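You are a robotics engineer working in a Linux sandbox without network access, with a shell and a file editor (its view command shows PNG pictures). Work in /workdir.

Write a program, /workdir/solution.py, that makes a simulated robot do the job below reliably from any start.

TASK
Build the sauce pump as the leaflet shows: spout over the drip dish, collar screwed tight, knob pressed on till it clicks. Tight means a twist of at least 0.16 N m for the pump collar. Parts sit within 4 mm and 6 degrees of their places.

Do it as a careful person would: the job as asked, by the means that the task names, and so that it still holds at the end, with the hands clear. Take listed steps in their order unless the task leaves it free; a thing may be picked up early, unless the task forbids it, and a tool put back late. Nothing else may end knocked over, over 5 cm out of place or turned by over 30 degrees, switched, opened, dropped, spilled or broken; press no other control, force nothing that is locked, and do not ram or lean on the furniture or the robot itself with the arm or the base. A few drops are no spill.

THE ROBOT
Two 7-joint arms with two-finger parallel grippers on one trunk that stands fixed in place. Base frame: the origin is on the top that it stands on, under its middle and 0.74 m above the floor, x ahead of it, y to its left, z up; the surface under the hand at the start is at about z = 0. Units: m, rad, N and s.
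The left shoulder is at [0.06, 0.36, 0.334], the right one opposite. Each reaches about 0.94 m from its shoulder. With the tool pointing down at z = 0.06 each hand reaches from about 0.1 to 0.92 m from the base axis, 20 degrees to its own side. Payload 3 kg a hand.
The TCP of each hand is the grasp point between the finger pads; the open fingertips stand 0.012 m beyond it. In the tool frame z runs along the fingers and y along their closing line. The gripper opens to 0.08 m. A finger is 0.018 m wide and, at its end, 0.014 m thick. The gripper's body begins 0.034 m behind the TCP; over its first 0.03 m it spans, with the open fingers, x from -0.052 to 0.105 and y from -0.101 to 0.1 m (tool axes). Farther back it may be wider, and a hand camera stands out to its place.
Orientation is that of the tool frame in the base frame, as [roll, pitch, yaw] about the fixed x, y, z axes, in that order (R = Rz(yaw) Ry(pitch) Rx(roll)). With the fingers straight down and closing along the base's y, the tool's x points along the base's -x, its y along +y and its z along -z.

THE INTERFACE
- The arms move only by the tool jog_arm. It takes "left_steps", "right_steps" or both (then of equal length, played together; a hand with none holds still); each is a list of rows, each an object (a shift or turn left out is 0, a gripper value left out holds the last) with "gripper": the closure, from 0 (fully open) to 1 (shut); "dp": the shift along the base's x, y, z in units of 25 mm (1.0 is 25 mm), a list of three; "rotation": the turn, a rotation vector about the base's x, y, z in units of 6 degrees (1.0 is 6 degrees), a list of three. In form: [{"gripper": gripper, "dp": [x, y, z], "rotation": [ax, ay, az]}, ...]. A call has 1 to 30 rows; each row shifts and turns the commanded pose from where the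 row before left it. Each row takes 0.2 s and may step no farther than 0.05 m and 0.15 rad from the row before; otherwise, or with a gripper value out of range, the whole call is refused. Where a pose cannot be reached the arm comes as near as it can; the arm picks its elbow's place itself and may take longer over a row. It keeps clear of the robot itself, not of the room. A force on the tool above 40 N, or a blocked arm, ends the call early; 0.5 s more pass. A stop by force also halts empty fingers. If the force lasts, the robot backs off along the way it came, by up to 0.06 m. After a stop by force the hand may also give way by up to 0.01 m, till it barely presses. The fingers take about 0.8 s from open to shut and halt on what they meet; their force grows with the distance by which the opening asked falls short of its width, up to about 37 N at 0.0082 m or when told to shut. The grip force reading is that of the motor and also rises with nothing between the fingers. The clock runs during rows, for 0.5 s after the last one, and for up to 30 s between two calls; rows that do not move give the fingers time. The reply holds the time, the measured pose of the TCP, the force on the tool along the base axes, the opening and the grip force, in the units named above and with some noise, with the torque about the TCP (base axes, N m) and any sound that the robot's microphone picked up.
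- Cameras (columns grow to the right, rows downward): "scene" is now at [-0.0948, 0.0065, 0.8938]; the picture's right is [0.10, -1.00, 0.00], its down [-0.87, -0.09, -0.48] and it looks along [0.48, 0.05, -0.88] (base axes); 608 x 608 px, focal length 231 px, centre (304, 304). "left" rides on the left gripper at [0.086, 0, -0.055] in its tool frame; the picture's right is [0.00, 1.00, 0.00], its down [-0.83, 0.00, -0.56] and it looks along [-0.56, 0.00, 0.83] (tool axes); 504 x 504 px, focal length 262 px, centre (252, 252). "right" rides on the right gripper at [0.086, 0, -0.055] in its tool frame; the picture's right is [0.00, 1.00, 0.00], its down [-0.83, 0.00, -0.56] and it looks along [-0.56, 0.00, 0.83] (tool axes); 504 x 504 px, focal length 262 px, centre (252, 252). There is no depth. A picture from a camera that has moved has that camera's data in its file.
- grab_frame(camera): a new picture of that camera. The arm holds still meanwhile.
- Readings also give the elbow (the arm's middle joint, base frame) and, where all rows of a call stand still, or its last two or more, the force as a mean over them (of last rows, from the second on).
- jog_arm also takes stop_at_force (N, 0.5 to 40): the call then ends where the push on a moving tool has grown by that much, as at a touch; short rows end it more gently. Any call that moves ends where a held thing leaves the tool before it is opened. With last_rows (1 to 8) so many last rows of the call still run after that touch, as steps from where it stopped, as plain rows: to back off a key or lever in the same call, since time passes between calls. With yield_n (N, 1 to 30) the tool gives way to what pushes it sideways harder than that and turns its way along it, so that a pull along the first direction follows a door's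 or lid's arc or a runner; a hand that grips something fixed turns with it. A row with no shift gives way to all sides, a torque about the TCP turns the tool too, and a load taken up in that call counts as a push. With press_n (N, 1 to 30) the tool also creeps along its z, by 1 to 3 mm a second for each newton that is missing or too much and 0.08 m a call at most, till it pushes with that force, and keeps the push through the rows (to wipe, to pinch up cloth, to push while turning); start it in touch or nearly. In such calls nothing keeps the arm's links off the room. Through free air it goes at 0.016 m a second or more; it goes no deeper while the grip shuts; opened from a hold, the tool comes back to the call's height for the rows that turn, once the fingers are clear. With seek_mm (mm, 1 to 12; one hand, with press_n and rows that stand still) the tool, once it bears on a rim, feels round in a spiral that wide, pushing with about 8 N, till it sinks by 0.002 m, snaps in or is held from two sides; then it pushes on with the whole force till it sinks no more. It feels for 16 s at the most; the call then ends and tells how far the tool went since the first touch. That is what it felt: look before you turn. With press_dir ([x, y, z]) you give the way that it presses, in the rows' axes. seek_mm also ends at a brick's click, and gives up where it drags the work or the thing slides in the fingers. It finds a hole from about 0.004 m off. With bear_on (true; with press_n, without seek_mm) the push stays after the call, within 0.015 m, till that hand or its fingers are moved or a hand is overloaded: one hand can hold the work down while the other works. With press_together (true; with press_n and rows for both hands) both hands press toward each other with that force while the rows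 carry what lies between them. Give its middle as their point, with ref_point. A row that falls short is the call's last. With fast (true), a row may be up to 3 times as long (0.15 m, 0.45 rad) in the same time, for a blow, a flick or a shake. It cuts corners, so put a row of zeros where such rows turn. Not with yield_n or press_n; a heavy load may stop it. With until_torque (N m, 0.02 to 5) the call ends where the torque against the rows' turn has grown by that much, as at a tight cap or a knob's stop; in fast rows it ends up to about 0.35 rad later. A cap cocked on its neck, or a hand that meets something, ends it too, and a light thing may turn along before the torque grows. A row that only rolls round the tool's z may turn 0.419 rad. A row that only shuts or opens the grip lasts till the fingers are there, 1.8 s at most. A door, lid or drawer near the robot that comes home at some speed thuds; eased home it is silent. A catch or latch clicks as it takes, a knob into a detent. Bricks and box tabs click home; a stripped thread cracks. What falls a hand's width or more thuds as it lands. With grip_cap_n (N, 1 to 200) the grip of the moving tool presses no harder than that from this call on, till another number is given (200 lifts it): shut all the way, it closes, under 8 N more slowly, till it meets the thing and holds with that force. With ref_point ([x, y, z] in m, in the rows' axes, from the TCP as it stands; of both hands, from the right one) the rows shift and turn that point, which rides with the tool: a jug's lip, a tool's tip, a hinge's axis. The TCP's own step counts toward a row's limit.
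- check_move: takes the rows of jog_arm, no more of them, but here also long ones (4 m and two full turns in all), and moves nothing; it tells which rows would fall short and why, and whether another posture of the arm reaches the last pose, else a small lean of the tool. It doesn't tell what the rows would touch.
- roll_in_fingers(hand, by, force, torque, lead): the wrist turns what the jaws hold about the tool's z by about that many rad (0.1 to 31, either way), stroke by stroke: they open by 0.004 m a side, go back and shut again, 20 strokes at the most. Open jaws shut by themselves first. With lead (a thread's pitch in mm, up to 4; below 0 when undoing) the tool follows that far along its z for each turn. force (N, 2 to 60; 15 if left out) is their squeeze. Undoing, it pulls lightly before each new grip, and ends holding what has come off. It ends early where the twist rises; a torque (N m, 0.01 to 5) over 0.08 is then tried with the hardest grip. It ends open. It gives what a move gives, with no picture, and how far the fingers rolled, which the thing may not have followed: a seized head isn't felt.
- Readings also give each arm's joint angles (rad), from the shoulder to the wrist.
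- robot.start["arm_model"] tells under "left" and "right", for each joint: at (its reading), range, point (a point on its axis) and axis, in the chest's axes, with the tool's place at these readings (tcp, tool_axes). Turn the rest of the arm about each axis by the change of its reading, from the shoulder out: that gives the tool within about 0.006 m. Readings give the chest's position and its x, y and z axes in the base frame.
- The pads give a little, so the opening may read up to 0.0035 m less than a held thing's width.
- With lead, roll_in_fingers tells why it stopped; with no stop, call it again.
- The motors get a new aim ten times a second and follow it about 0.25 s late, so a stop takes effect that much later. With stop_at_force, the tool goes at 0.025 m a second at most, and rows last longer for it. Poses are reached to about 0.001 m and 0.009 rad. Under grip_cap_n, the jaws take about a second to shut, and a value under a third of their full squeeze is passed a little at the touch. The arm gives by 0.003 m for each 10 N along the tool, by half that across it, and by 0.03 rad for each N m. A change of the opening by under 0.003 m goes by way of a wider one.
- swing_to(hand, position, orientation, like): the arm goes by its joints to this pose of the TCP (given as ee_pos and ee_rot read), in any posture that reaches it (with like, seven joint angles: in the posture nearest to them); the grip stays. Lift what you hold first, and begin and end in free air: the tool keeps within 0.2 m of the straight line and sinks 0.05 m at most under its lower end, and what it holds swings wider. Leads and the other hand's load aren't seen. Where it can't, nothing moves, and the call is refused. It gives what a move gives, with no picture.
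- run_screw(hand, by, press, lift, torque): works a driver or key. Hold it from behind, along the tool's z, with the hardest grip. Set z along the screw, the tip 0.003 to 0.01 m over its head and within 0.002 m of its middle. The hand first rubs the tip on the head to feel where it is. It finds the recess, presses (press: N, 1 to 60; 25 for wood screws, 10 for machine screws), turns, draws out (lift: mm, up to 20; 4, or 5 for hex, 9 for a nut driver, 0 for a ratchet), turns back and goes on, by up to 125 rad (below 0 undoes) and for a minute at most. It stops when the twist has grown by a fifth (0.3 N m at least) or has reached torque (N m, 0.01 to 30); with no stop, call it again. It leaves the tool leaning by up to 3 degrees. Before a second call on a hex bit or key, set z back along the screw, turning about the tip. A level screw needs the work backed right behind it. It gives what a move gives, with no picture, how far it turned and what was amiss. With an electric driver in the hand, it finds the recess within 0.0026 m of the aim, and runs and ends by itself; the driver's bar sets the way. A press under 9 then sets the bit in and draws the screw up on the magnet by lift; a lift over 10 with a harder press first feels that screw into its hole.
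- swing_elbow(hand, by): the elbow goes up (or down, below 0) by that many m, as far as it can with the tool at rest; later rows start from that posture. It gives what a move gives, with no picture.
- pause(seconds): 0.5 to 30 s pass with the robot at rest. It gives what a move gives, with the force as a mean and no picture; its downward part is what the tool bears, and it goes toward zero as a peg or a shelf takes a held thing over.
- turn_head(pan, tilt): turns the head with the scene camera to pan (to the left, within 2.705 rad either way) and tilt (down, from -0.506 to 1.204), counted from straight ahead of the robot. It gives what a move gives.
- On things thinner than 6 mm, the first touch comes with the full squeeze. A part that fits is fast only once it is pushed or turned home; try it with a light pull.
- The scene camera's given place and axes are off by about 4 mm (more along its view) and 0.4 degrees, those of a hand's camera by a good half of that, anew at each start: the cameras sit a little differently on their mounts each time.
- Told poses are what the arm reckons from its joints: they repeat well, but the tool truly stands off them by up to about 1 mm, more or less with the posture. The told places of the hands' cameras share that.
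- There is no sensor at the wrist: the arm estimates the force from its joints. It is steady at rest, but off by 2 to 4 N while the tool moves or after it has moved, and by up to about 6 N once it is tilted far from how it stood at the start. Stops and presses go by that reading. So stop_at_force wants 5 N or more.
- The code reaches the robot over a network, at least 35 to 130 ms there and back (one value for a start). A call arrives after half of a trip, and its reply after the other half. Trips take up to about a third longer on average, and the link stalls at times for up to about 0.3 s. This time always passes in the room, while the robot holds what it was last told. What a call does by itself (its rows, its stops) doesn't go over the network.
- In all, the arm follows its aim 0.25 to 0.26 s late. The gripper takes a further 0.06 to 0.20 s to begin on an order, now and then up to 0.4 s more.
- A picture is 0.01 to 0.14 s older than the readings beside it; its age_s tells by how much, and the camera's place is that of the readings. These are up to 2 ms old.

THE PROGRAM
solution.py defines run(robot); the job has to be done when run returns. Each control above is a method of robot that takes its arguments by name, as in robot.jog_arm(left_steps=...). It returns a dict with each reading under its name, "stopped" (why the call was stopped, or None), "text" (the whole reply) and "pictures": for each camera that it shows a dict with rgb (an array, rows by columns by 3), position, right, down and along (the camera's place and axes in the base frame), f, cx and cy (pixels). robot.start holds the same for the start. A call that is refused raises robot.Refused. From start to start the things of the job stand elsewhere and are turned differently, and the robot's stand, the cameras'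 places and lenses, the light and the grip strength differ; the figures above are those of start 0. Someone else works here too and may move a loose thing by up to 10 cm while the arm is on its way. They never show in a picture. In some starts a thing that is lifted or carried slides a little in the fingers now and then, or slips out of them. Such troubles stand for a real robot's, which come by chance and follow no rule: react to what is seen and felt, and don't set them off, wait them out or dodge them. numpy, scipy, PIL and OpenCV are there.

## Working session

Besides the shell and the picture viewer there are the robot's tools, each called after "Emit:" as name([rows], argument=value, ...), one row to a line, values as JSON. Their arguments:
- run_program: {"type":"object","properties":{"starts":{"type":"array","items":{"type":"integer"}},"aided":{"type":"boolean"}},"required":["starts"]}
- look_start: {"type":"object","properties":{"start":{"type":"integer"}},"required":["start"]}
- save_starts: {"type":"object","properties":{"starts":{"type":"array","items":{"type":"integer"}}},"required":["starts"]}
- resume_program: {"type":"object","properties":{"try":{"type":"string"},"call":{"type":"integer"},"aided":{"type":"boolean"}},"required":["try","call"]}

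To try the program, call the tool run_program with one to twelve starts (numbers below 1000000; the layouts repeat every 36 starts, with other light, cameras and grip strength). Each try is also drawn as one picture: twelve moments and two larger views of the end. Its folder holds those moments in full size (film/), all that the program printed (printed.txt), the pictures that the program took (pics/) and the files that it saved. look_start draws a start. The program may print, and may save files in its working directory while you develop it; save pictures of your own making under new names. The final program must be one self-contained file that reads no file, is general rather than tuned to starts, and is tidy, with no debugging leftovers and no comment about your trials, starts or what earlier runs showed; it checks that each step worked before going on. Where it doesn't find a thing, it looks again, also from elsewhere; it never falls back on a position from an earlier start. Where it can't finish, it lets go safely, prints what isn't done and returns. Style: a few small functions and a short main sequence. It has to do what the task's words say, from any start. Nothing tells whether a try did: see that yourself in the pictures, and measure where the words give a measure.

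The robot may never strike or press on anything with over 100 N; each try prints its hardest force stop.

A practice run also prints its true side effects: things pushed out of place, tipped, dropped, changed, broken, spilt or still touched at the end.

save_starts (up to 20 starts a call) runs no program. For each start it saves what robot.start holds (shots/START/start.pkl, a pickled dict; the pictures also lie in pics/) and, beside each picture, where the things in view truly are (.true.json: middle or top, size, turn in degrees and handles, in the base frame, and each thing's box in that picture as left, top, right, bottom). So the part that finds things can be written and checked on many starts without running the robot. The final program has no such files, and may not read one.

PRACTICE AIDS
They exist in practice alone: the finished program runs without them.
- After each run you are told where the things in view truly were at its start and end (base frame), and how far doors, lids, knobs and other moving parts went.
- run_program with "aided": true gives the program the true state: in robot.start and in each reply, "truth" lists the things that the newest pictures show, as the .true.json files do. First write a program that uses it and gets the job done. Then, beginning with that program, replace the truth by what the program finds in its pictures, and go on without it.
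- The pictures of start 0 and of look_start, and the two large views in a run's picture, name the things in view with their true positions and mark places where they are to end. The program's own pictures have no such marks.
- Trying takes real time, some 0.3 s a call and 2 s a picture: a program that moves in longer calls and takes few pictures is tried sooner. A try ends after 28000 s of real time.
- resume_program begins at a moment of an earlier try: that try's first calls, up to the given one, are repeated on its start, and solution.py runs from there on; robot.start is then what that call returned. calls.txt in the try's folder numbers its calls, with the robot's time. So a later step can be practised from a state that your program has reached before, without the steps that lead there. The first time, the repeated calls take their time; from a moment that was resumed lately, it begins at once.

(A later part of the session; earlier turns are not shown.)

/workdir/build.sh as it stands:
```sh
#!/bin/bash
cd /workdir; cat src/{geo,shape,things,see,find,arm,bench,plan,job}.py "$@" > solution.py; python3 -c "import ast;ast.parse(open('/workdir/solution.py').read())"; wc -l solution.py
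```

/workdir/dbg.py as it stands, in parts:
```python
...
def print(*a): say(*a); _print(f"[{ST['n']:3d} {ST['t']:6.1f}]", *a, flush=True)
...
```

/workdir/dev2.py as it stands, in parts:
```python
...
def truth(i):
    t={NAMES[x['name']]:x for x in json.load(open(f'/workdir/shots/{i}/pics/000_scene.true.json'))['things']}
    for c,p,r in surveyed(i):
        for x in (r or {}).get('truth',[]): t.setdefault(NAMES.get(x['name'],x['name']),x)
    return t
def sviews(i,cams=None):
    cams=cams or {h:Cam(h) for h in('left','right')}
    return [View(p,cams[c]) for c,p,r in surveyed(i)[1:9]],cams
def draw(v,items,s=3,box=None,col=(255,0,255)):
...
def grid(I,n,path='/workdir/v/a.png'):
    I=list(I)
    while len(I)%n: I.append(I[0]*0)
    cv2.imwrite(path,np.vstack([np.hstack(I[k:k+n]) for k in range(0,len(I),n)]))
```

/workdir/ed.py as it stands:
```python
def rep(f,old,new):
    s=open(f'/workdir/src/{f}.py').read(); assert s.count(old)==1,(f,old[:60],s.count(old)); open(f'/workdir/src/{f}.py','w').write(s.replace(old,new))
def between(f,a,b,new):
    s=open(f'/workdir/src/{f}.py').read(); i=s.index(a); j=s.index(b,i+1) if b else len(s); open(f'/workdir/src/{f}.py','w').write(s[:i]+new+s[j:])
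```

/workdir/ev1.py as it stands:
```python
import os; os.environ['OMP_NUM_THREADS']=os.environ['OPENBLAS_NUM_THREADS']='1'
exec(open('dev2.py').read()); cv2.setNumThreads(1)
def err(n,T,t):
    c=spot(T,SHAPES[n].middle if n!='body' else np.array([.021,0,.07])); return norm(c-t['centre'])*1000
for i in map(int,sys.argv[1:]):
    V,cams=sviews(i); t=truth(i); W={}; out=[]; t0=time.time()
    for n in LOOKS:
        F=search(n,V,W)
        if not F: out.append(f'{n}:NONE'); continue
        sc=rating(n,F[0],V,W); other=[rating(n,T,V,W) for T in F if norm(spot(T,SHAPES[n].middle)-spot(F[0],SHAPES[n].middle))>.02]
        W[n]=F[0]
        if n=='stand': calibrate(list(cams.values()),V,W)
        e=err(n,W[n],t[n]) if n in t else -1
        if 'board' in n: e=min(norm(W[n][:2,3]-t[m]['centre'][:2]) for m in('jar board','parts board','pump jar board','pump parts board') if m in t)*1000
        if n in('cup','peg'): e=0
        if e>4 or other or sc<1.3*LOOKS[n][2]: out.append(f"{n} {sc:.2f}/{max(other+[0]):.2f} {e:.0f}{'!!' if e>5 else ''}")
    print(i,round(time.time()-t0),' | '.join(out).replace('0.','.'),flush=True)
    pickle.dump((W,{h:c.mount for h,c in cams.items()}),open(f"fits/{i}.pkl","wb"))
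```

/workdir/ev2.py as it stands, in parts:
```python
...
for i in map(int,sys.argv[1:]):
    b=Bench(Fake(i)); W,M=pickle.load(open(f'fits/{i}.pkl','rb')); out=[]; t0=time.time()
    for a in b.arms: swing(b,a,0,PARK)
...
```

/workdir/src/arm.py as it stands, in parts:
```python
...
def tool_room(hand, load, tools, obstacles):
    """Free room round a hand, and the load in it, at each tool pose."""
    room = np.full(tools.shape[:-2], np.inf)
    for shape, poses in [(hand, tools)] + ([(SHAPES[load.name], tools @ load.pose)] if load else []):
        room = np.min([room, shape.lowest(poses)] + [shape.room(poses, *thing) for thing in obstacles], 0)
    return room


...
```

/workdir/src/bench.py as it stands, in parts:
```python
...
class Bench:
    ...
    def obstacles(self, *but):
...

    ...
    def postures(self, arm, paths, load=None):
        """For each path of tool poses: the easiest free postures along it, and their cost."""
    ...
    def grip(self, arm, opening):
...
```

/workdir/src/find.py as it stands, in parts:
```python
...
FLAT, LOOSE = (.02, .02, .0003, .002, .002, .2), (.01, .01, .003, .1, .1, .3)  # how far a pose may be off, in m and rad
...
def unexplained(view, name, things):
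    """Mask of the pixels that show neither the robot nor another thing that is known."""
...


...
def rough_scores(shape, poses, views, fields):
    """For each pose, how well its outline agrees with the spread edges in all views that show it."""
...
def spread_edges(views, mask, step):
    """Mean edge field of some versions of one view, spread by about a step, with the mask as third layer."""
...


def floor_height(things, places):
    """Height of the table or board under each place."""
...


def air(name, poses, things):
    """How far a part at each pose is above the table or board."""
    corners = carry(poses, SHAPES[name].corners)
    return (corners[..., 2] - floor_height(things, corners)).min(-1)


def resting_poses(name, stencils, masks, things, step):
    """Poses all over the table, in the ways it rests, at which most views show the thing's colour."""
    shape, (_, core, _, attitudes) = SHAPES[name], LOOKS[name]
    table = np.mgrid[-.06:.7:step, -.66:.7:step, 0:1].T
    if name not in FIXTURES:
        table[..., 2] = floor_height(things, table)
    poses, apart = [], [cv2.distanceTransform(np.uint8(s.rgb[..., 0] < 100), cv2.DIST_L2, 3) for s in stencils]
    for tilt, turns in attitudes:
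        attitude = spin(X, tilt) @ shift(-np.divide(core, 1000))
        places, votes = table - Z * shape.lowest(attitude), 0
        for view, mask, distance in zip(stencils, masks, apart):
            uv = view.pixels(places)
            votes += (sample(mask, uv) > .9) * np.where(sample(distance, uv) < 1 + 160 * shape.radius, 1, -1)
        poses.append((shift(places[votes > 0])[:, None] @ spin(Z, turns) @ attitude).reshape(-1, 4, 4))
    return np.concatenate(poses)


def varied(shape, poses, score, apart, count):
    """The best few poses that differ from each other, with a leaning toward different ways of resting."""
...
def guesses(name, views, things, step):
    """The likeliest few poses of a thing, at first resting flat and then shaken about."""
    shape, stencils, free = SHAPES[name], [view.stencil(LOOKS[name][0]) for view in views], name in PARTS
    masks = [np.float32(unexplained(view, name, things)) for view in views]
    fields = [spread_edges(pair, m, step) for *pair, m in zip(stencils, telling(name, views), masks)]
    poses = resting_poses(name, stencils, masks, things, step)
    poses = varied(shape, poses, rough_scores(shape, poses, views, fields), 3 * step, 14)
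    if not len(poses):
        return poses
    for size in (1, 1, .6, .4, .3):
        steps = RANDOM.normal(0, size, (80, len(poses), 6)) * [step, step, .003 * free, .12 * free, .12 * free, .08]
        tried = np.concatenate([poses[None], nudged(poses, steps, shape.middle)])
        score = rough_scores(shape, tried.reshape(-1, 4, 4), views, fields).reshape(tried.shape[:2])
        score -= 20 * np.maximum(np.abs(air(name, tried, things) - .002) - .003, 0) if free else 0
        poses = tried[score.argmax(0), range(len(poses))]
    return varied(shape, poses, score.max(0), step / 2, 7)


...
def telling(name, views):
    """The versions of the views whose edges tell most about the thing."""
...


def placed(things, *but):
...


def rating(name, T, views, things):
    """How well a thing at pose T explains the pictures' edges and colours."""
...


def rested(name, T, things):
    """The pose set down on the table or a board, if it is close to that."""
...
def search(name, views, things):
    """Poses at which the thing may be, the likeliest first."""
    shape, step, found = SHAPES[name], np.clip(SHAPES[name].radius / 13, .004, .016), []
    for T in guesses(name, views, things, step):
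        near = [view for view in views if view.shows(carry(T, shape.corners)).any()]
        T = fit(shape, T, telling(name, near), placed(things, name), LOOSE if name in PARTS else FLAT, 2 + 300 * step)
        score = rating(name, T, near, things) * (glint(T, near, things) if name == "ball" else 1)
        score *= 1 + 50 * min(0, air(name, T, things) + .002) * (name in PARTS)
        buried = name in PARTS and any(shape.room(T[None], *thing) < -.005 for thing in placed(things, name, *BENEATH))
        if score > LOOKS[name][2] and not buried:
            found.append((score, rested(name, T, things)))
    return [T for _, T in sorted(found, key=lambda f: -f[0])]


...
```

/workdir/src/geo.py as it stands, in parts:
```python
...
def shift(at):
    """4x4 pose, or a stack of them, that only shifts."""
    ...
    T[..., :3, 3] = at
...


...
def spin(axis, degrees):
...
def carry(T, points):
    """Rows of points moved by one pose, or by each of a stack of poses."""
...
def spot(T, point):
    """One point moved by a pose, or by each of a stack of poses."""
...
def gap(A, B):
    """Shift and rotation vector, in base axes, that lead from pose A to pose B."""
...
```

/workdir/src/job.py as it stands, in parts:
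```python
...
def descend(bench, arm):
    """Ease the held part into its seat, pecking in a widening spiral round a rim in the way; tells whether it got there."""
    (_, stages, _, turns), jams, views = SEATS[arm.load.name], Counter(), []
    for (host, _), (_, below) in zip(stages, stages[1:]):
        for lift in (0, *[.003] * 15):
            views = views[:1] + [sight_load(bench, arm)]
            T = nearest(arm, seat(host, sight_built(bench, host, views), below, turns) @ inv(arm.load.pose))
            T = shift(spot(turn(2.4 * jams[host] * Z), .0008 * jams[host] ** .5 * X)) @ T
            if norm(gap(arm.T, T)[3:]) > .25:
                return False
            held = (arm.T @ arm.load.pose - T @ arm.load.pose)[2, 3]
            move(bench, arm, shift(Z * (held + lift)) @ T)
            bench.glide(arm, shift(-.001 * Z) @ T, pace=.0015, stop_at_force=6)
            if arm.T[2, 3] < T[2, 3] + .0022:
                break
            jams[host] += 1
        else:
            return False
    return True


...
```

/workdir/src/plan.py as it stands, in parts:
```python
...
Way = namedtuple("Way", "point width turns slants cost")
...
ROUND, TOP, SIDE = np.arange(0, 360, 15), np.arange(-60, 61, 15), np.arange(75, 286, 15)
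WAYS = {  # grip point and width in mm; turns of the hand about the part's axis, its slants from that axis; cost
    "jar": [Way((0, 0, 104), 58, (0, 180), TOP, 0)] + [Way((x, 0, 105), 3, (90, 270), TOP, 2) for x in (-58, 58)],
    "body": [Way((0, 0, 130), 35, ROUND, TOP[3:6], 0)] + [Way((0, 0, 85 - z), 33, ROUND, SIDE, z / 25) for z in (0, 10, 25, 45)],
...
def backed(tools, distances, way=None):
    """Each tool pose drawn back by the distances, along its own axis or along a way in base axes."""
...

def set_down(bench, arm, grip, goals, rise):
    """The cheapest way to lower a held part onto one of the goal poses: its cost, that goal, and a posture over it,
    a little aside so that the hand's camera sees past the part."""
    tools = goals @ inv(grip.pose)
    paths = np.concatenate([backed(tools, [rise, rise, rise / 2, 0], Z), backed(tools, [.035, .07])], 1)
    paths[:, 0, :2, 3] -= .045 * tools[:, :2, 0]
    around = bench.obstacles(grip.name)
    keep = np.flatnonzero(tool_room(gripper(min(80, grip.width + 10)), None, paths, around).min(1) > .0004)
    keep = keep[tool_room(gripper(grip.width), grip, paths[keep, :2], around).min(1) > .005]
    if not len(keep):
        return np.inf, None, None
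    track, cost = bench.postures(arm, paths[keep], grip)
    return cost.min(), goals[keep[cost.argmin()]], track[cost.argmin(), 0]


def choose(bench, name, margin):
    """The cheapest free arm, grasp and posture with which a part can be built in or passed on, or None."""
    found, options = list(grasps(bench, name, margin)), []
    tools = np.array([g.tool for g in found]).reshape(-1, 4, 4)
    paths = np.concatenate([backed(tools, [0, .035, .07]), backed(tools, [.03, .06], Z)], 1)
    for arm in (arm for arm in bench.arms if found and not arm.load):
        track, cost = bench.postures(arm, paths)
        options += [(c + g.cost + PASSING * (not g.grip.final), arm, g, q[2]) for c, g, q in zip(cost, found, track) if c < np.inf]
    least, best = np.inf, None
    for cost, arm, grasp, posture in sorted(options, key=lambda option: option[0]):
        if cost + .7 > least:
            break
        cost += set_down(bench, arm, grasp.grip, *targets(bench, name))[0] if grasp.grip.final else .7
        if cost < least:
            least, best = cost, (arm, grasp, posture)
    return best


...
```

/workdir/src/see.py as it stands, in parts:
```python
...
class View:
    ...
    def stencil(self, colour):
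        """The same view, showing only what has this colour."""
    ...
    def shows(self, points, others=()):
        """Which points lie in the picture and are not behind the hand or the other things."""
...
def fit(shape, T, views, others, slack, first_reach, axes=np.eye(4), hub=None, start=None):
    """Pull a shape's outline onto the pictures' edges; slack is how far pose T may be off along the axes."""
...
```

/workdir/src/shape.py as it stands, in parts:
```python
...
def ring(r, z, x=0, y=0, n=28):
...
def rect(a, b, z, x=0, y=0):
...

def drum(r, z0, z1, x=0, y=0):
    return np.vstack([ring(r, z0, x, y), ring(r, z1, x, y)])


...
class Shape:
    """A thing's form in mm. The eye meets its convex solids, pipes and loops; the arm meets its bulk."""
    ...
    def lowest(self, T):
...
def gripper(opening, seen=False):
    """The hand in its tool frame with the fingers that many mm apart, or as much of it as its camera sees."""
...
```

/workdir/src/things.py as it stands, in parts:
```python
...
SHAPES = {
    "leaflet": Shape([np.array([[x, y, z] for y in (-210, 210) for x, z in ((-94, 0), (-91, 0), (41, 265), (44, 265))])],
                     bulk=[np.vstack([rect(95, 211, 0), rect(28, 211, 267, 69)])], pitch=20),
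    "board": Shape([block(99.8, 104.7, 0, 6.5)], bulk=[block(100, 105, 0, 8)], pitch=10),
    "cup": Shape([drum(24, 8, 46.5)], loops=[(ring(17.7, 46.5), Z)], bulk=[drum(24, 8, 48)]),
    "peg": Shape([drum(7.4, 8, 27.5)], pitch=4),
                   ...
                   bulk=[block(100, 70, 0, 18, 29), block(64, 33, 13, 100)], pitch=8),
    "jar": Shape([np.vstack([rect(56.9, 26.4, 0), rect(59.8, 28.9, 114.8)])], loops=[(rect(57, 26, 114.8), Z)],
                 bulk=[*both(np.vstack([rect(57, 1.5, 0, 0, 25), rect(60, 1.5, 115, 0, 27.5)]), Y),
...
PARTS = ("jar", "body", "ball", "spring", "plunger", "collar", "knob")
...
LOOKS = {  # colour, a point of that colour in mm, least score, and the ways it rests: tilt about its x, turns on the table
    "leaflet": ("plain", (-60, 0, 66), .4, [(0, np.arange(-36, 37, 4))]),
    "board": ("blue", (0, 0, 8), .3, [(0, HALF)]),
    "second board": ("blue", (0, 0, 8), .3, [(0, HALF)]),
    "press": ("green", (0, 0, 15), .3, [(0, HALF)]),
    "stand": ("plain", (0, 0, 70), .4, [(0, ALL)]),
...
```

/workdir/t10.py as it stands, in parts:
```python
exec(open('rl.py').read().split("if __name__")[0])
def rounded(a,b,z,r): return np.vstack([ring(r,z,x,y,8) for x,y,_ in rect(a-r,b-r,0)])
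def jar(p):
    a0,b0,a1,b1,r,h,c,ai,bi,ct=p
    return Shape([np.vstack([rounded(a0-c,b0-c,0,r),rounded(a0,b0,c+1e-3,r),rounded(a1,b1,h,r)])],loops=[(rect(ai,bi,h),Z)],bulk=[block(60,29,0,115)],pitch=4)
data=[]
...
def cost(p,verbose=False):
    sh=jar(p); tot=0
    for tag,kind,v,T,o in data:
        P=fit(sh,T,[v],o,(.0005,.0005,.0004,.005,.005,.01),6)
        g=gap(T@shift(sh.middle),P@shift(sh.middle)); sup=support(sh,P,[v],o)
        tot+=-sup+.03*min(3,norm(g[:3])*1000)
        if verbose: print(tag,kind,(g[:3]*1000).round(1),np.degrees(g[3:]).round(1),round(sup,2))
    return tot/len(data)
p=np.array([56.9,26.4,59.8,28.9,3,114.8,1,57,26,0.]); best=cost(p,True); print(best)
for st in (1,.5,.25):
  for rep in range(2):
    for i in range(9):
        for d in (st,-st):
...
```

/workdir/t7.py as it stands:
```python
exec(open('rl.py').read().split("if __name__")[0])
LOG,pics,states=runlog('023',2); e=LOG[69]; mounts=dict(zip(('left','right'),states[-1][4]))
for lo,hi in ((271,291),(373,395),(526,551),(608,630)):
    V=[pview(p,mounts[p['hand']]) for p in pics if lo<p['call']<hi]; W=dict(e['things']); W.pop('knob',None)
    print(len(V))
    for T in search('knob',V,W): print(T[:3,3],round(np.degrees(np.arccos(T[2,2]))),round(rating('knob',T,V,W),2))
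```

View /workdir/v/a.png

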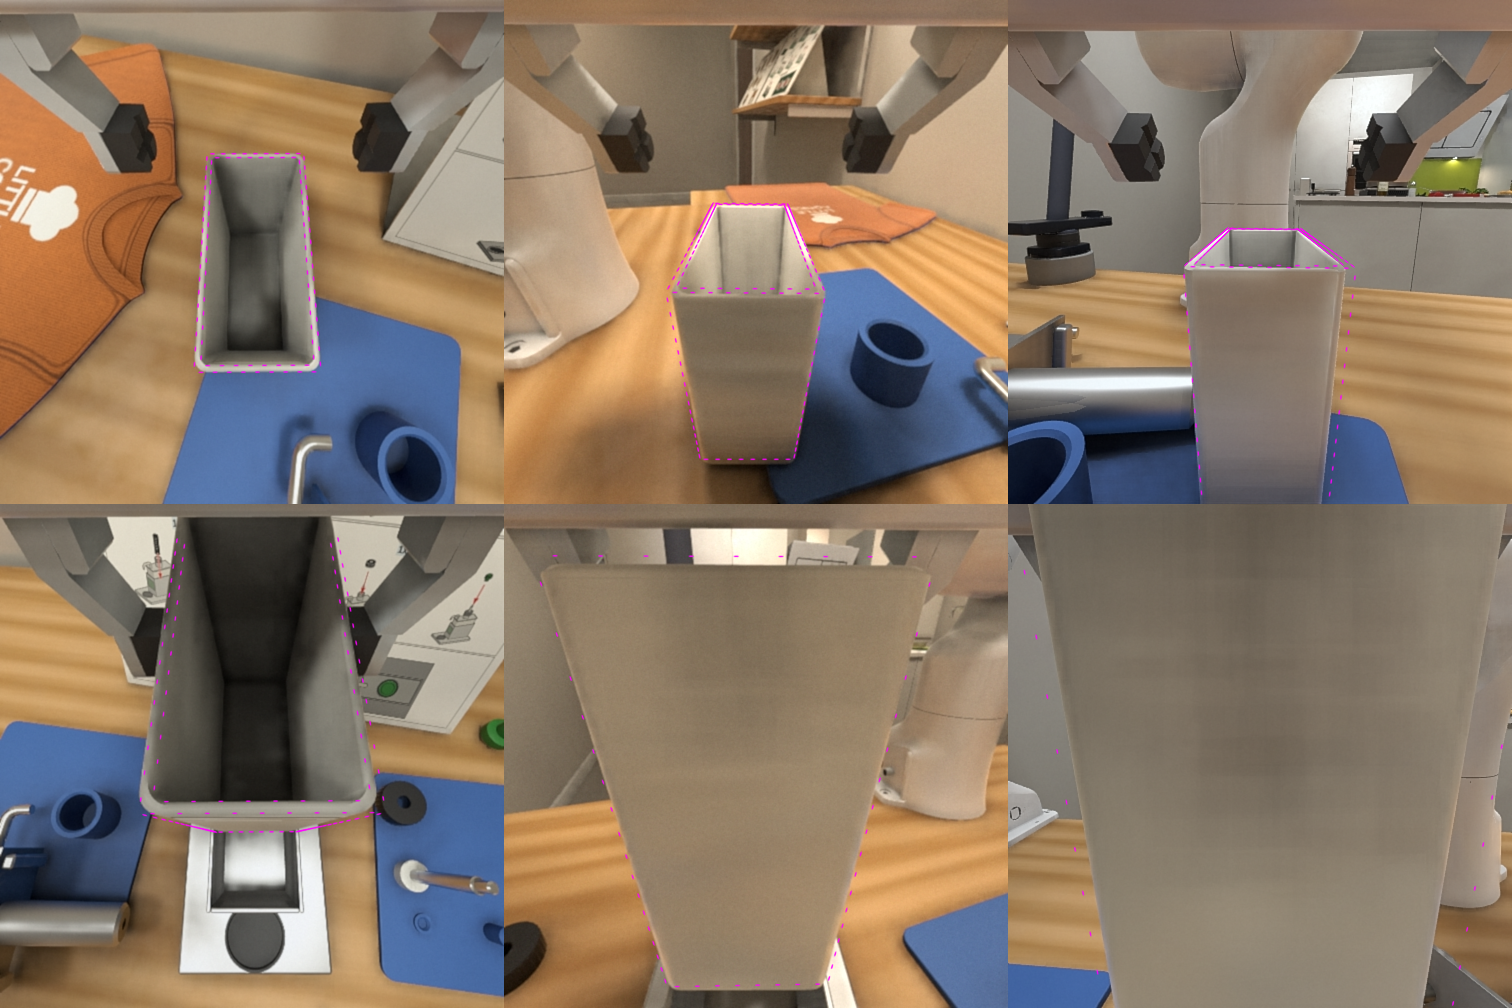

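```bash
cd /workdir && python3 - <<'E'
s=open('t10.py').read()
s=s.replace("rounded(a1,b1,h,r)])]","rounded(a1,b1,h-ct-1e-3,r),rounded(a1-ct,b1-ct,h,r)])]")
s=s.replace("(.0005,.0005,.0004,.005,.005,.01),6)","(.0015,.0015,.0015,.01,.01,.015),6)").replace("tot+=-sup+.03*min(3,norm(g[:3])*1000)","tot+=-sup+.01*min(4,norm(g[:3])*1000)")
s=s.replace("p=np.array([56.9,26.4,59.8,28.9,3,114.8,1,57,26,0.]); best=cost(p,True)","p=np.array([56.9,26.4,59.8,28.9,4,114.8,1,56.5,26,0.]); best=cost(p)").replace("for i in range(9):","for i in (0,1,4,6,7,8,9):").replace("q[6]<0:","q[6]<0 or q[9]<0:")
open('t10.py','w').write(s)
E
python3 t10.py > o10.txt & 
cat > t12.py <<'E'
exec(open('rl.py').read().split("if __name__")[0])
for a in sys.argv[1:]:
    i,name=a.split(':'); i=int(i)
    W,M=pickle.load(open(f'fits/{i}.pkl','rb')); V,cams=sviews(i); t=truth(i)
    for h in cams: cams[h].mount=M[h]
    W={n:T for n,T in W.items() if list(LOOKS).index(n)<list(LOOKS).index(name)}
    print(a,t[name])
    shape=SHAPES[name]; step=np.clip(shape.radius/13,.004,.016)
    mid=lambda T: spot(T,shape.middle if name!='body' else np.array([.021,0,.07]))
    for T in guesses(name,V,W,step):
        near = [view for view in V if view.shows(carry(T, shape.corners)).any()]
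        P = fit(shape, T, telling(name, near), placed(W, name), LOOSE, 2 + 300 * step)
        print('  ',((mid(T)-t[name]['centre'])*1000).round(),round(np.degrees(np.arccos(T[2,2]))),'->',((mid(P)-t[name]['centre'])*1000).round(),round(np.degrees(np.arccos(P[2,2]))),'rat',round(rating(name,P,near,W),2),'air',round(1000*air(name,P,W),1),len(near))
E
python3 t12.py 20:spring 22:spring 32:spring 34:knob 35:body; wait; cat o10.txt
```

```text
20:spring {'name': 'pump spring', 'centre': [0.144, -0.074, 0.012], 'size': [0.026, 0.026, 0.075], 'yaw': 90.0, 'tilt': 90, 'foot_top_z': [-0.003, 0.028], 'box': [325, 326, 332, 346]}
   [ 0.  1. -0.] 90 -> [ 1.  0. -2.] 93 rat 0.62 air -12.7 7
   [-1.  1.  1.] 88 -> [ 1.  0. -2.] 93 rat 0.62 air -12.5 7
   [-0.  1.  0.] 90 -> [ 1.  0. -2.] 93 rat 0.63 air -12.7 7
   [242. 699.  26.] 52 -> [241. 701.  26.] 52 rat 0.4 air 5.1 1
   [ 8. 12. 17.] 60 -> [ 5.  8. 11.] 54 rat 0.22 air -9.4 6
   [21.  0. 30.] 14 -> [20.  1. 31.] 12 rat 0.16 air 0.5 6
   [257. 702.  21.] 49 -> [255. 698.  21.] 46 rat 0.37 air -2.2 1
22:spring {'name': 'pump spring', 'centre': [0.177, -0.267, 0.038], 'size': [0.026, 0.026, 0.075], 'yaw': 134.0, 'tilt': 0, 'foot_top_z': [0.0, 0.075], 'box': [408, 349, 424, 363]}
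   [ 1. -1. -1.] 1 -> [-1. -0. -3.] 2 rat 0.43 air -3.0 3
   [-1.  0. -1.] 1 -> [-1. -0. -3.] 2 rat 0.43 air -2.9 3
   [213. 941.  -2.] 54 -> [211. 943.  -2.] 53 rat 0.39 air 3.1 1
   [212. 947.  -7.] 55 -> [210. 948.  -6.] 53 rat 0.39 air -1.3 1
   [-3. -1.  1.] 7 -> [-1. -0. -2.] 3 rat 0.42 air -2.2 3
   [ 4. -0. -0.] 6 -> [-1. -0. -3.] 1 rat 0.43 air -2.8 3
   [223. 948.  -9.] 60 -> [219. 949.  -9.] 58 rat 0.39 air -1.8 1
32:spring {'name': 'pump spring', 'centre': [0.229, -0.434, 0.012], 'size': [0.026, 0.026, 0.075], 'yaw': 3.0, 'tilt': 90, 'foot_top_z': [-0.003, 0.028], 'box': [424, 329, 450, 339]}
   [3. 4. 3.] 85 -> [3. 2. 1.] 83 rat 0.4 air -4.3 4
   [3. 2. 1.] 92 -> [3. 2. 0.] 96 rat 0.4 air -4.5 4
   [2. 2. 0.] 89 -> [3. 2. 0.] 96 rat 0.41 air -4.5 4
   [2. 1. 0.] 92 -> [3. 2. 0.] 97 rat 0.41 air -4.6 4
   [ 9.  2. 18.] 58 -> [ 9.  2. 16.] 60 rat 0.23 air -1.6 4
   [ 8.  4. 18.] 56 -> [ 7.  1. 12.] 51 rat 0.27 air -10.0 4
   [10. 17. 27.] 25 -> [ 8. 13. 22.] 26 rat 0.16 air -5.3 4
34:knob {'name': 'pump knob', 'centre': [0.448, -0.278, 0.016], 'size': [0.038, 0.038, 0.029], 'yaw': -114.0, 'tilt': 59, 'foot_top_z': [-0.013, 0.045], 'box': [379, 283, 389, 291]}
   [ 4. -2.  1.] 44 -> [ 5. -2. -4.] 44 rat 0.35 air -6.4 4
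   [ 3.  1. -0.] 17 -> [ 5. -1. -3.] 21 rat 0.32 air -4.0 4
   [ 4. -1.  1.] 46 -> [ 5. -1. -5.] 44 rat 0.37 air -7.2 4
   [ 5. -1.  1.] 47 -> [ 5. -0. -5.] 44 rat 0.37 air -7.0 4
   [ 2. -0. -2.] 4 -> [ 2. -0. -8.] 5 rat 0.34 air -7.7 4
   [3. 0. 1.] 163 -> [ 2. -0.  2.] 167 rat 0.26 air 2.2 4
   [5. 1. 1.] 53 -> [ 5.  1. -2.] 51 rat 0.32 air -4.0 4
35:body {'name': 'pump body', 'centre': [0.201, 0.119, 0.035], 'size': [0.058, 0.166, 0.14], 'yaw': 94.0, 'tilt': 87, 'foot_top_z': [0.003, 0.068], 'box': [242, 288, 285, 335]}
   [1. 2. 2.] 85 -> [ 0.  1. -1.] 87 rat 0.49 air -1.0 7
   [-0.  5. -4.] 79 -> [ 0.  1. -2.] 86 rat 0.48 air -1.0 7
   [-40.   1.  -4.] 84 -> [-41.  -2.  -2.] 87 rat 0.4 air -1.1 7
   [  36. -101.   -4.] 83 -> [  36. -103.   -9.] 79 rat 0.08 air -5.5 8
   [ 34. -89.  -5.] 78 -> [ 35. -87.  -3.] 81 rat 0.1 air -1.7 7
   [ 31. -46.  -1.] 80 -> [ 30. -46.  -2.] 84 rat 0.13 air 1.6 7
   [  7. -97.  -8.] 78 -> [  1. -95. -16.] 81 rat 0.12 air -7.9 7
33
-0.7067254415046239
1 [ 57.9  26.4  59.8  28.9   4.  114.8   1.   57.5  26.    0. ] -0.7228991713494788
1 [ 57.9  26.4  59.8  28.9   4.  114.8   1.   57.5  26.    0. ] -0.7228991713494788
0.5 [ 58.4  26.4  59.8  28.9   4.  114.8   1.   57.   26.5   0. ] -0.7336740066433465
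0.5 [ 58.4  26.4  59.8  28.9   4.  114.8   1.   57.   26.5   0. ] -0.7336740066433465
0.25 [ 58.4   26.65  59.8   28.9    4.   114.8    1.    57.    26.25   0.25] -0.7398874002759688
0.25 [ 58.15  26.65  59.8   28.9    4.   114.8    0.75  56.75  26.25   0.25] -0.7413966328739032
023:40:0 sight [-0.9  2.6 -1.3] [0.3 0.2 0. ] 0.89
023:40:1 sight_load [-1.   2.6 -1.3] [-0.1  0.1 -0.7] 0.88
023:40:2 sight_load [-0.7  2.5 -1. ] [-0.2  0.2 -1.3] 0.85
023:40:3 sight_load [-2.8 -0.1  0.4] [-0.   0.9 -1.6] 0.53
023:40:40 sight [-2.4  1.8 -2. ] [-0.4 -0.4  0. ] 0.82
023:40:50 confirm [-2.8  0.5 -1.8] [-0.1 -0.7 -0. ] 0.75
023:50:0 sight [-0.6 -1.8 -1. ] [-0.3  0.1  0. ] 0.82
023:50:1 sight_load [ 0.1 -0.  -0. ] [-0.2 -0.1 -0. ] 0.51
023:50:2 sight_load [-0.3  0.2  0. ] [-0.1 -0.1  0.1] 0.42
023:50:3 sight_load [-0.6 -0.2  0. ] [-0.3  0.8 -0. ] 0.44
023:50:18 confirm [-1.4 -1.8 -0.9] [-0.4  0.5  0.6] 0.81
023:66:3 sight_load [2.2 3.1 0.1] [ 0.9 -0.2  0. ] 0.57
023:66:5 sight_load [2.4 2.  0.5] [ 0.6  0.2 -0.3] 0.67
023:66:8 confirm [ 2.1  2.  -0.1] [ 0.4  0.  -0.7] 0.77
023:2:0 sight [-0.1  0.2  0.4] [0.1 0.2 0. ] 0.92
023:2:1 sight_load [ 0.7  0.5 -0.2] [-0.3 -0.   0. ] 0.82
023:2:2 sight_load [0.2 0.8 0.4] [-0.4 -0.2  0.3] 0.77
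023:2:3 sight_load [0.5 0.9 0.1] [-0.2 -0.8 -0. ] 0.69
023:2:8 confirm [-1.1  0.5  0.2] [-0.2  0.8  0. ] 0.73
022:3:0 sight [ 0.5 -1.6 -0.6] [ 0.3 -0.   0.2] 0.81
022:3:1 sight_load [ 1.1 -1.4 -0.6] [-0.2  0.1 -0.1] 0.82
022:3:2 sight_load [ 1.4 -1.2 -0.4] [-0.2  0.1 -0.6] 0.8
022:3:3 sight_load [ 1.4 -0.1  0.1] [ 0.2  1.5 -0.4] 0.78
022:3:8 confirm [ 0.5 -0.4 -0.4] [-0.   0.7 -0.2] 0.73
021:7:0 sight [ 0.2 -0.4  0.5] [-0.1  0.1  0. ] 0.92
021:7:1 sight_load [ 0.8 -0.3 -0.4] [-0.3  0.1  0. ] 0.87
021:7:2 sight_load [ 0.7 -0.   0.2] [-0.3  0.1  0.1] 0.85
021:7:3 sight_load [0.6 0.3 0.1] [-0.2 -0.6 -0.2] 0.76
022:2:0 sight [-0.1  0.4  0.4] [0.  0.1 0. ] 0.91
022:2:1 sight_load [ 0.5  0.2 -0. ] [-0.3 -0.1 -0.1] 0.82
022:2:2 sight_load [0.3 0.6 0.2] [-0.3 -0.  -0.1] 0.81
022:2:3 sight_load [0.  1.  0.1] [-0.3 -0.6 -0.2] 0.72
022:2:8 confirm [-1.1  1.  -0.3] [-0.2  1.2  0.1] 0.75
```

```bash
cd /workdir && python3 - <<'E'
exec(open('ed.py').read())
rep('find','''        score *= 1 + 50 * min(0, air(name, T, things) + .002) * (name in PARTS)
''','''        sunk = floor_height(things, carry(T, shape.corners)).min() - shape.lowest(T) if name in PARTS else 0
''')
rep('find','''            found.append((score, rested(name, T, things)))''','''            found.append((score * (1 - .3 / len(near) - 40 * max(0, sunk - .003)), rested(name, T, things)))''')
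rep('find','3 * step, 14)','3 * step, 20)')
rep('find','step / 2, 7)','step / 2, 8)')
rep('shape','''def drum(''','''def rounded(a, b, z, r):
    return np.vstack([ring(r, z, x, y, 8) for x, y, _ in rect(a - r, b - r, 0)])


def drum(''')
rep('things','''Shape([np.vstack([rect(56.9, 26.4, 0), rect(59.8, 28.9, 114.8)])], loops=[(rect(57, 26, 114.8), Z)],''','''Shape([np.vstack([rounded(57.7, 26.4, .3, 4), rounded(59.8, 28.9, 114.7, 4)])], loops=[(rect(56.7, 26.2, 114.8), Z)],''')
rep('plan','''"jar": [Way((0, 0, 104), 58, (0, 180), TOP, 0)] + [Way((x, 0, 105), 3, (90, 270), TOP, 2) for x in (-58, 58)],''','''"jar": [Way((0, 0, 104), 58, (0, 180), TOP[3:], 0), Way((-20, 0, 104), 58, (0,), TOP, .6), Way((20, 0, 104), 58, (180,), TOP, .6)]
    + [Way((x, 0, 105), 3, (90, 270), TOP, 2) for x in (-58, 58)],''')
between('plan','def set_down(','def choose(','''def set_down(bench, arm, grip, goals, rise):
    """The cheapest way to lower a held part onto one of the goal poses: its cost, that goal, and a posture over it,
    if possible a little aside so that the hand's camera sees past the part."""
    tools, around = goals @ inv(grip.pose), bench.obstacles(grip.name)
    for aside, price in ((.045, 0), (0, .5)):
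        paths = np.concatenate([backed(tools, [rise, rise, rise / 2, 0], Z), backed(tools, [.035, .07])], 1)
        paths[:, 0, :2, 3] -= aside * tools[:, :2, 0]
        keep = np.flatnonzero(tool_room(gripper(min(80, grip.width + 10)), None, paths, around).min(1) > .0004)
        keep = keep[tool_room(gripper(grip.width), grip, paths[keep, :2], around).min(1) > .005]
        track, cost = bench.postures(arm, paths[keep], grip) if len(keep) else (None, np.array([np.inf]))
        if cost.min() < np.inf:
            return cost.min() + price, goals[keep[cost.argmin()]], track[cost.argmin(), 0]
    return np.inf, None, None


''')
rep('job','''            if arm.T[2, 3] < T[2, 3] + .0022:''','''            if arm.T[2, 3] - T[2, 3] < np.clip((above - below) / 5000, .0022, .008):''')
rep('job','for (host, _), (_, below) in zip(stages, stages[1:]):','for (host, above), (_, below) in zip(stages, stages[1:]):')
E
cat > t13.py <<'E'
exec(open('rl.py').read().split("if __name__")[0])
i,name=34,'knob'
W,M=pickle.load(open(f'fits/{i}.pkl','rb')); V,cams=sviews(i); t=truth(i)
for h in cams: cams[h].mount=M[h]
W={n:T for n,T in W.items() if list(LOOKS).index(n)<list(LOOKS).index(name)}
F=search(name,V,W); T=F[0]; shape=SHAPES[name]
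near=[v for v in V if v.shows(carry(T,shape.corners)).any()]
I=[draw(v,[(shape,T)],4,(spot(T,shape.middle),300)) for v in near]+[draw(v.stencil('green'),[],4,(spot(T,shape.middle),300)) for v in near]
grid(I,len(near))
E
rm -f v/a.png; python3 t13.py; ONLY=jar python3 ev2.py $(seq 0 35)
```

```text
0 1s ja:l18 c1.0>15+0.6 s3
1 1s ja:r15 c0.7>15+0.3 s5
2 1s ja:l16 c0.7>15+0.4 s3
3 1s ja:r1 c2.6>0+0.8 s3
4 1s ja:r15 c0.7>-15+0.4 s4
5 2s ja:l45 c4.6>45+0.4 s4
6 1s ja:r15 c0.7>-15+0.4 s4
7 1s ja:l15 c0.7>15+0.5 s3
8 1s ja:r1 c0.6>0+0.5 s3
9 0s ja:r12 c1.6>0+0.6 s4
10 1s ja:r27 c1.7>30+0.6 s4
11 0s ja:l30 c1.5>30+0.3 s3
12 1s ja:l45 c2.3>-45+0.7 s3
13 1s ja:r0 c0.6>0+0.6 s3
14 0s ja:l30 c1.6>-30+0.6 s3
15 0s ja:l32 c1.7>30+0.4 s3
16 0s ja:l26 c1.6>30+0.3 s3
17 1s ja:r0 c0.6>0+0.5 s3
18 1s ja:r15 c0.7>15+0.4 s5
19 1s ja:l15 c0.7>15+0.6 s3
20 1s ja:r15 c0.7>-15+0.6 s6
21 1s ja:r12 c0.8>-15+0.5 s3
22 1s ja:l30 c3.2>-30+0.8 s4
23 1s ja:r0 c0.6>0+0.4 s4
24 1s ja:r0 c0.6>0+0.7 s5
25 1s ja:r15 c0.8>-15+0.6 s6
26 1s ja:l35 c1.7>30+0.6 s3
27 1s ja:r15 c0.7>-15+0.4 s4
28 1s ja:r15 c0.7>15+0.9 s3
29 1s ja:r30 c1.5>-30+0.5 s5
30 0s ja:l56 c3.4>-30+0.9 s4
31 1s ja:l30 c1.5>30+1.0 s3
32 1s ja:l21 c1.0>15+0.9 s3
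33 0s ja:r0 c0.6>0+0.5 s3
34 1s ja:r1 c0.6>0+0.5 s3
35 0s ja:r15 c0.7>-15+0.9 s2
MB 116
```

View /workdir/v/a.png

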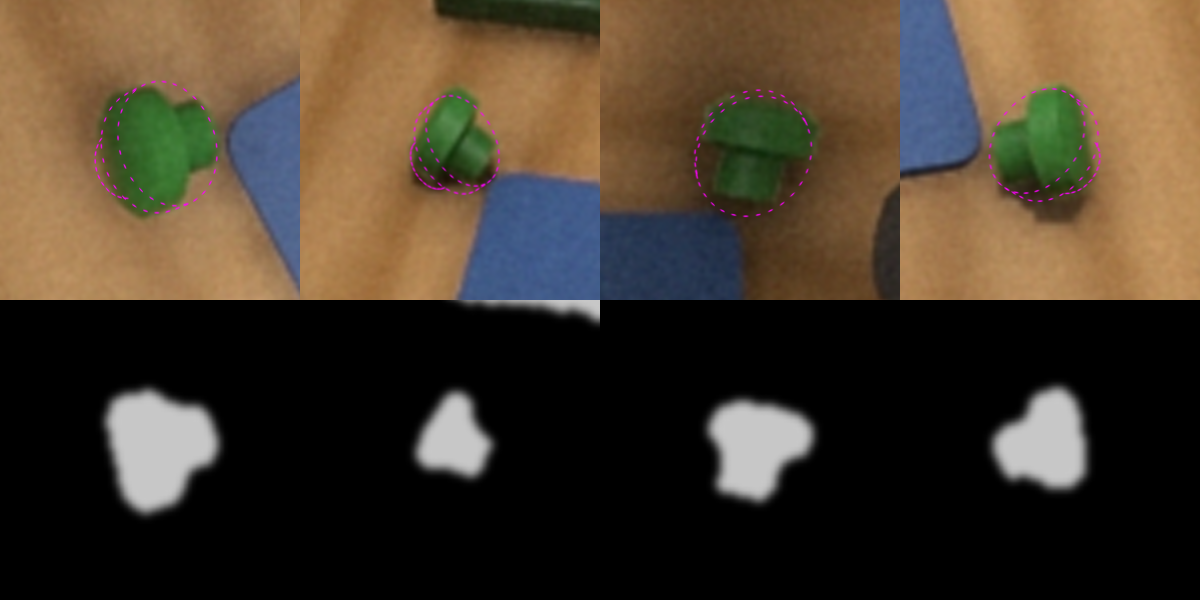

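```bash
cd /workdir && python3 - <<'E'
exec(open('ed.py').read())
between('find','def air(','def resting_poses','''def air(name, poses, things):
    """How far a part at each pose is above the nearest level, table or board, that lies under it."""
    gaps = SHAPES[name].lowest(poses)[..., None] - floor_height(things, carry(poses, SHAPES[name].corners))
    return np.take_along_axis(gaps, np.abs(gaps).argmin(-1)[..., None], -1)[..., 0]


''')
rep('find','''        sunk = floor_height(things, carry(T, shape.corners)).min() - shape.lowest(T) if name in PARTS else 0
''','''        sunk = max(0, -air(name, T, things) - .003) * (name in PARTS)
''')
rep('find','40 * max(0, sunk - .003))','40 * sunk)')
E
./build.sh; python3 t7.py | awk 'NF==1{getline; print}'; python3 t12.py 34:knob | head -4;  (python3 ev1.py $(seq 0 17) > e1a.txt &  python3 ev1.py $(seq 18 35) > e1b.txt; wait); cat e1a.txt e1b.txt | grep -E '!!|NONE'
```

```text
1422 solution.py
[ 0.3415 -0.2086  0.0371] 179 0.72
[ 0.3396 -0.2107  0.037 ] 180 0.74
[ 0.3225 -0.2209  0.037 ] 180 0.74
[ 0.331  -0.2089  0.037 ] 180 0.78
34:knob {'name': 'pump knob', 'centre': [0.448, -0.278, 0.016], 'size': [0.038, 0.038, 0.029], 'yaw': -114.0, 'tilt': 59, 'foot_top_z': [-0.013, 0.045], 'box': [379, 283, 389, 291]}
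   [ 4. -2.  1.] 42 -> [ 5. -2. -4.] 43 rat 0.35 air -6.4 4
   [ 1.  0. -1.] 7 -> [ 2. -0. -7.] 8 rat 0.34 air -7.1 4
   [5. 1. 1.] 49 -> [ 6.  0. -5.] 45 rat 0.36 air -7.2 4
Still running in the background as job /tmp/bash_jobs.1000/b3e86c7b0882 (pid 7227).
```

```bash
cd /workdir && cat e1a.txt e1b.txt | grep -E '!!|NONE|knob|spring'; cat > t14.py <<'E'
exec(open('rl.py').read().split("if __name__")[0])
i,name=34,'knob'
W,M=pickle.load(open(f'fits/{i}.pkl','rb')); V,cams=sviews(i); t=truth(i)
for h in cams: cams[h].mount=M[h]
W={n:T for n,T in W.items() if list(LOOKS).index(n)<list(LOOKS).index(name)}
old=pickle.load(open(f'fits_old/{i}.pkl','rb'))[0]['knob']; step=.004
shape, stencils = SHAPES[name], [view.stencil(LOOKS[name][0]) for view in V]
masks = [np.float32(unexplained(view, name, W)) for view in V]
fields = [spread_edges(pair, m, step) for *pair, m in zip(stencils, telling(name, V), masks)]
poses = resting_poses(name, stencils, masks, W, step)
score=rough_scores(shape, poses, V, fields)
print(old, rating(name,old,V,W), rough_scores(shape,old[None],V,fields), air(name,old,W))
tilt=np.degrees(np.arccos(np.clip(poses[:,2,2],-1,1))).round()
for t in np.unique(tilt):
    k=np.flatnonzero(tilt==t); j=k[score[k].argmax()]; print(t,len(k),score[j],poses[j][:3,3],poses[j][:3,2])
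P=varied(shape,poses,score,3*step,20)
for T in P: print(T[:3,3],T[:3,2],rough_scores(shape,T[None],V,fields))
E
python3 t14.py
```

```text
5 33 leaflet .89/.41 1 | board .67/.42 2 | stand .67/.45 2 | body .70/.59 1 | cup:NONE | spring .42/.36 1
6 27 board .71/.56 1 | press .71/.35 1 | stand .75/.51 1 | body .53/.45 5!!
8 40 board .61/.44 1 | stand .62/.41 1 | body .54/.42 1 | spring .35/.17 2
10 40 leaflet .79/.46 1 | board .75/.50 1 | stand .70/.47 1 | body .72/.57 1 | spring .46/.26 2
12 41 leaflet .83/.50 2 | board .64/.48 1 | press .54/.32 2 | stand .60/.39 1 | body .47/.35 2 | spring .58/.34 1
17 36 board .75/.44 2 | second board .44/.31 3 | stand .70/.46 0 | body .52/.42 1 | spring .51/.39 1
18 32 board .73/.44 1 | press .76/.36 1 | stand .74/.52 0 | body .67/.55 1 | cup:NONE
20 34 leaflet .86/.50 1 | board .64/.43 2 | stand .61/.42 1 | body .72/.59 2 | cup .48/.00 0 | spring .49/.39 3
22 35 leaflet .84/.45 1 | board .75/.43 2 | press .64/.38 1 | stand .74/.52 1 | body .68/.60 2 | cup:NONE | spring .39/.40 1
25 31 board .76/.41 1 | press .71/.39 0 | stand .67/.44 1 | body .70/.58 1 | cup:NONE | spring .51/.20 0
26 50 leaflet .78/.45 2 | board .66/.42 2 | stand .67/.41 1 | body .75/.62 1 | spring .39/.28 2 | peg .51/.00 0
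29 44 leaflet .81/.42 2 | board .72/.53 1 | press .58/.31 3 | stand .64/.40 0 | spring .41/.29 2
31 43 leaflet .81/.47 2 | board .70/.51 1 | press .58/.32 3 | stand .76/.52 1 | body .54/.43 1 | spring .38/.00 8!!
32 36 board .62/.42 3 | stand .62/.42 1 | body .65/.55 2 | plunger .54/.31 0 | spring .33/.00 6!! | peg .52/.00 0
33 46 board .67/.50 0 | press .59/.00 4 | stand .72/.55 0 | body .50/.41 1 | spring .22/.00 2 | peg .53/.00 0
34 39 leaflet .80/.00 4 | board .73/.43 1 | press .73/.39 4 | stand .68/.47 2 | body .48/.40 1 | knob .34/.00 6!!
35 36 leaflet .86/.52 2 | board .82/.46 0 | stand .71/.50 0 | body .41/.00 2 | spring .54/.15 1
[[-0.0535  0.7327 -0.6785  0.4631]
 [-0.9743  0.1106  0.1963 -0.2816]
 [ 0.2189  0.6715  0.7079  0.0014]
 [ 0.      0.      0.      1.    ]] 0.35907794205194543 [0.3238] -0.00637682681591657
0.0 93 0.25930206957023566 [ 0.448 -0.28   0.   ] [0. 0. 1.]
62.0 1395 0.2573715683092957 [ 0.4658 -0.2879  0.0097] [-0.7647  0.4415  0.4695]
90.0 1395 0.17161537483019224 [ 0.4349 -0.2744  0.019 ] [ 0.9511 -0.309   0.    ]
180.0 96 0.2129813117561595 [ 0.452 -0.28   0.029] [ 0. -0. -1.]
[ 0.448 -0.28   0.   ] [0. 0. 1.] [0.2593]
[ 0.4658 -0.2879  0.0097] [-0.7647  0.4415  0.4695] [0.2574]
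[ 0.4369 -0.2751  0.0097] [ 0.8397 -0.2728  0.4695] [0.2473]
[ 0.452 -0.28   0.029] [ 0. -0. -1.] [0.213]
[ 0.4573 -0.2889  0.0097] [-0.519   0.7143  0.4695] [0.2438]
[ 0.4671 -0.2751  0.0097] [-0.8397 -0.2728  0.4695] [0.2317]
[ 0.4389 -0.2744  0.019 ] [ 0.9511 -0.309   0.    ] [0.1655]
[ 0.448 -0.268  0.   ] [0. 0. 1.] [0.1511]
[ 0.4614 -0.268   0.019 ] [-0.7431 -0.6691  0.    ] [0.1504]
[ 0.4638 -0.2737  0.0097] [-0.8781  0.0923  0.4695] [0.1771]
[ 0.4586 -0.2866  0.019 ] [-0.5878  0.809   0.    ] [0.1497]
[ 0.46 -0.28  0.  ] [0. 0. 1.] [0.1243]
[ 0.4341 -0.2739  0.019 ] [0.9945 0.1045 0.    ] [0.128]
[ 0.452 -0.268  0.029] [ 0. -0. -1.] [0.1029]
[ 0.4347 -0.2969  0.0097] [0.519  0.7143 0.4695] [0.1402]
[ 0.4598 -0.2614  0.0097] [-0.6562 -0.5908  0.4695] [0.1376]
[ 0.4779 -0.2739  0.019 ] [-0.9945  0.1045  0.    ] [0.1093]
[ 0.4447 -0.2875  0.0097] [0.1836 0.8637 0.4695] [0.1326]
[ 0.4447 -0.2676  0.019 ] [ 0.4067 -0.9135  0.    ] [0.1048]
[ 0.4522 -0.2857  0.0097] [0.8781 0.0923 0.4695] [0.1324]
```

```bash
cd /workdir && cat > t15.py <<'E'
exec(open('rl.py').read().split("if __name__")[0])
name='knob'; shape=SHAPES[name]; I=[]
for i in (34,8,16):
    W,M=pickle.load(open(f'fits/{i}.pkl','rb')); V,cams=sviews(i); t=truth(i)[name]
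    for h in cams: cams[h].mount=M[h]
    F=W['knob']; W={n:T for n,T in W.items() if list(LOOKS).index(n)<list(LOOKS).index(name)}
    P=shift(t['centre'])@spin(Z,np.arange(0,360,10))@spin(X,t['tilt'])@shift(-shape.middle)
    near=[v for v in V if v.shows(carry(P[0],shape.corners)).any()]
    r=[rating(name,T,near,W) for T in P]; T=P[np.argmax(r)]; print(i,t,np.round(r,2),T[:3,2],air(name,T,W))
    T2=fit(shape,T,near,placed(W,name),LOOSE,3.2); print(rating(name,T2,near,W),gap(T,T2),'found',rating(name,F,near,W),F[:3,2])
    I+=[draw(v,[(shape,T)],5,(spot(T,shape.middle),300)) for v in (near*2)[:4]]
grid(I,4)
E
rm -f v/a.png; python3 t15.py
```

```text
34 {'name': 'pump knob', 'centre': [0.448, -0.278, 0.016], 'size': [0.038, 0.038, 0.029], 'yaw': -114.0, 'tilt': 59, 'foot_top_z': [-0.013, 0.045], 'box': [379, 283, 389, 291]} [0.13 0.13 0.14 0.15 0.16 0.19 0.22 0.27 0.29 0.25 0.2  0.15 0.13 0.11 0.11 0.12 0.15 0.17 0.2  0.2  0.21 0.22 0.22 0.2  0.2  0.18 0.17 0.18 0.2  0.21 0.19
 0.21 0.2  0.17 0.13 0.12] [ 0.8441 -0.1488  0.515 ] -0.000896892393919017
0.4916038915098324 [ 0.0029  0.0001 -0.0002 -0.0014 -0.0121 -0.0337] found 0.3438461013319828 [-0.6756  0.3344  0.6571]
8 {'name': 'pump knob', 'centre': [0.4, -0.152, 0.016], 'size': [0.038, 0.038, 0.029], 'yaw': 161.0, 'tilt': 62, 'foot_top_z': [-0.014, 0.046], 'box': [333, 299, 344, 310]} [0.26 0.26 0.25 0.25 0.22 0.19 0.16 0.1  0.09 0.07 0.06 0.08 0.11 0.13 0.17 0.23 0.31 0.51 0.6  0.47 0.33 0.26 0.21 0.16 0.16 0.19 0.21 0.22 0.22 0.22 0.22
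 0.2  0.2  0.21 0.24 0.27] [0.     0.8829 0.4695] -0.0005197611818436136
0.6003217570521701 [-0.0004  0.0006 -0.0008  0.0198  0.0042 -0.027 ] found 0.6018614758590549 [0.027  0.8715 0.4896]
16 {'name': 'pump knob', 'centre': [0.351, -0.002, 0.016], 'size': [0.038, 0.038, 0.029], 'yaw': -31.0, 'tilt': 62, 'foot_top_z': [-0.014, 0.046], 'box': [333, 285, 345, 297]} [0.26 0.24 0.23 0.21 0.21 0.19 0.18 0.16 0.11 0.09 0.07 0.07 0.08 0.11 0.15 0.2  0.28 0.41 0.56 0.53 0.39 0.31 0.26 0.2  0.17 0.16 0.17 0.18 0.2  0.22 0.24
 0.25 0.24 0.23 0.23 0.24] [0.     0.8829 0.4695] -0.0005197611818436136
0.5737803661073968 [0.0015 0.0002 0.     0.0253 0.007  0.0791] found 0.5816878629429323 [-0.0632  0.8587  0.5086]
```

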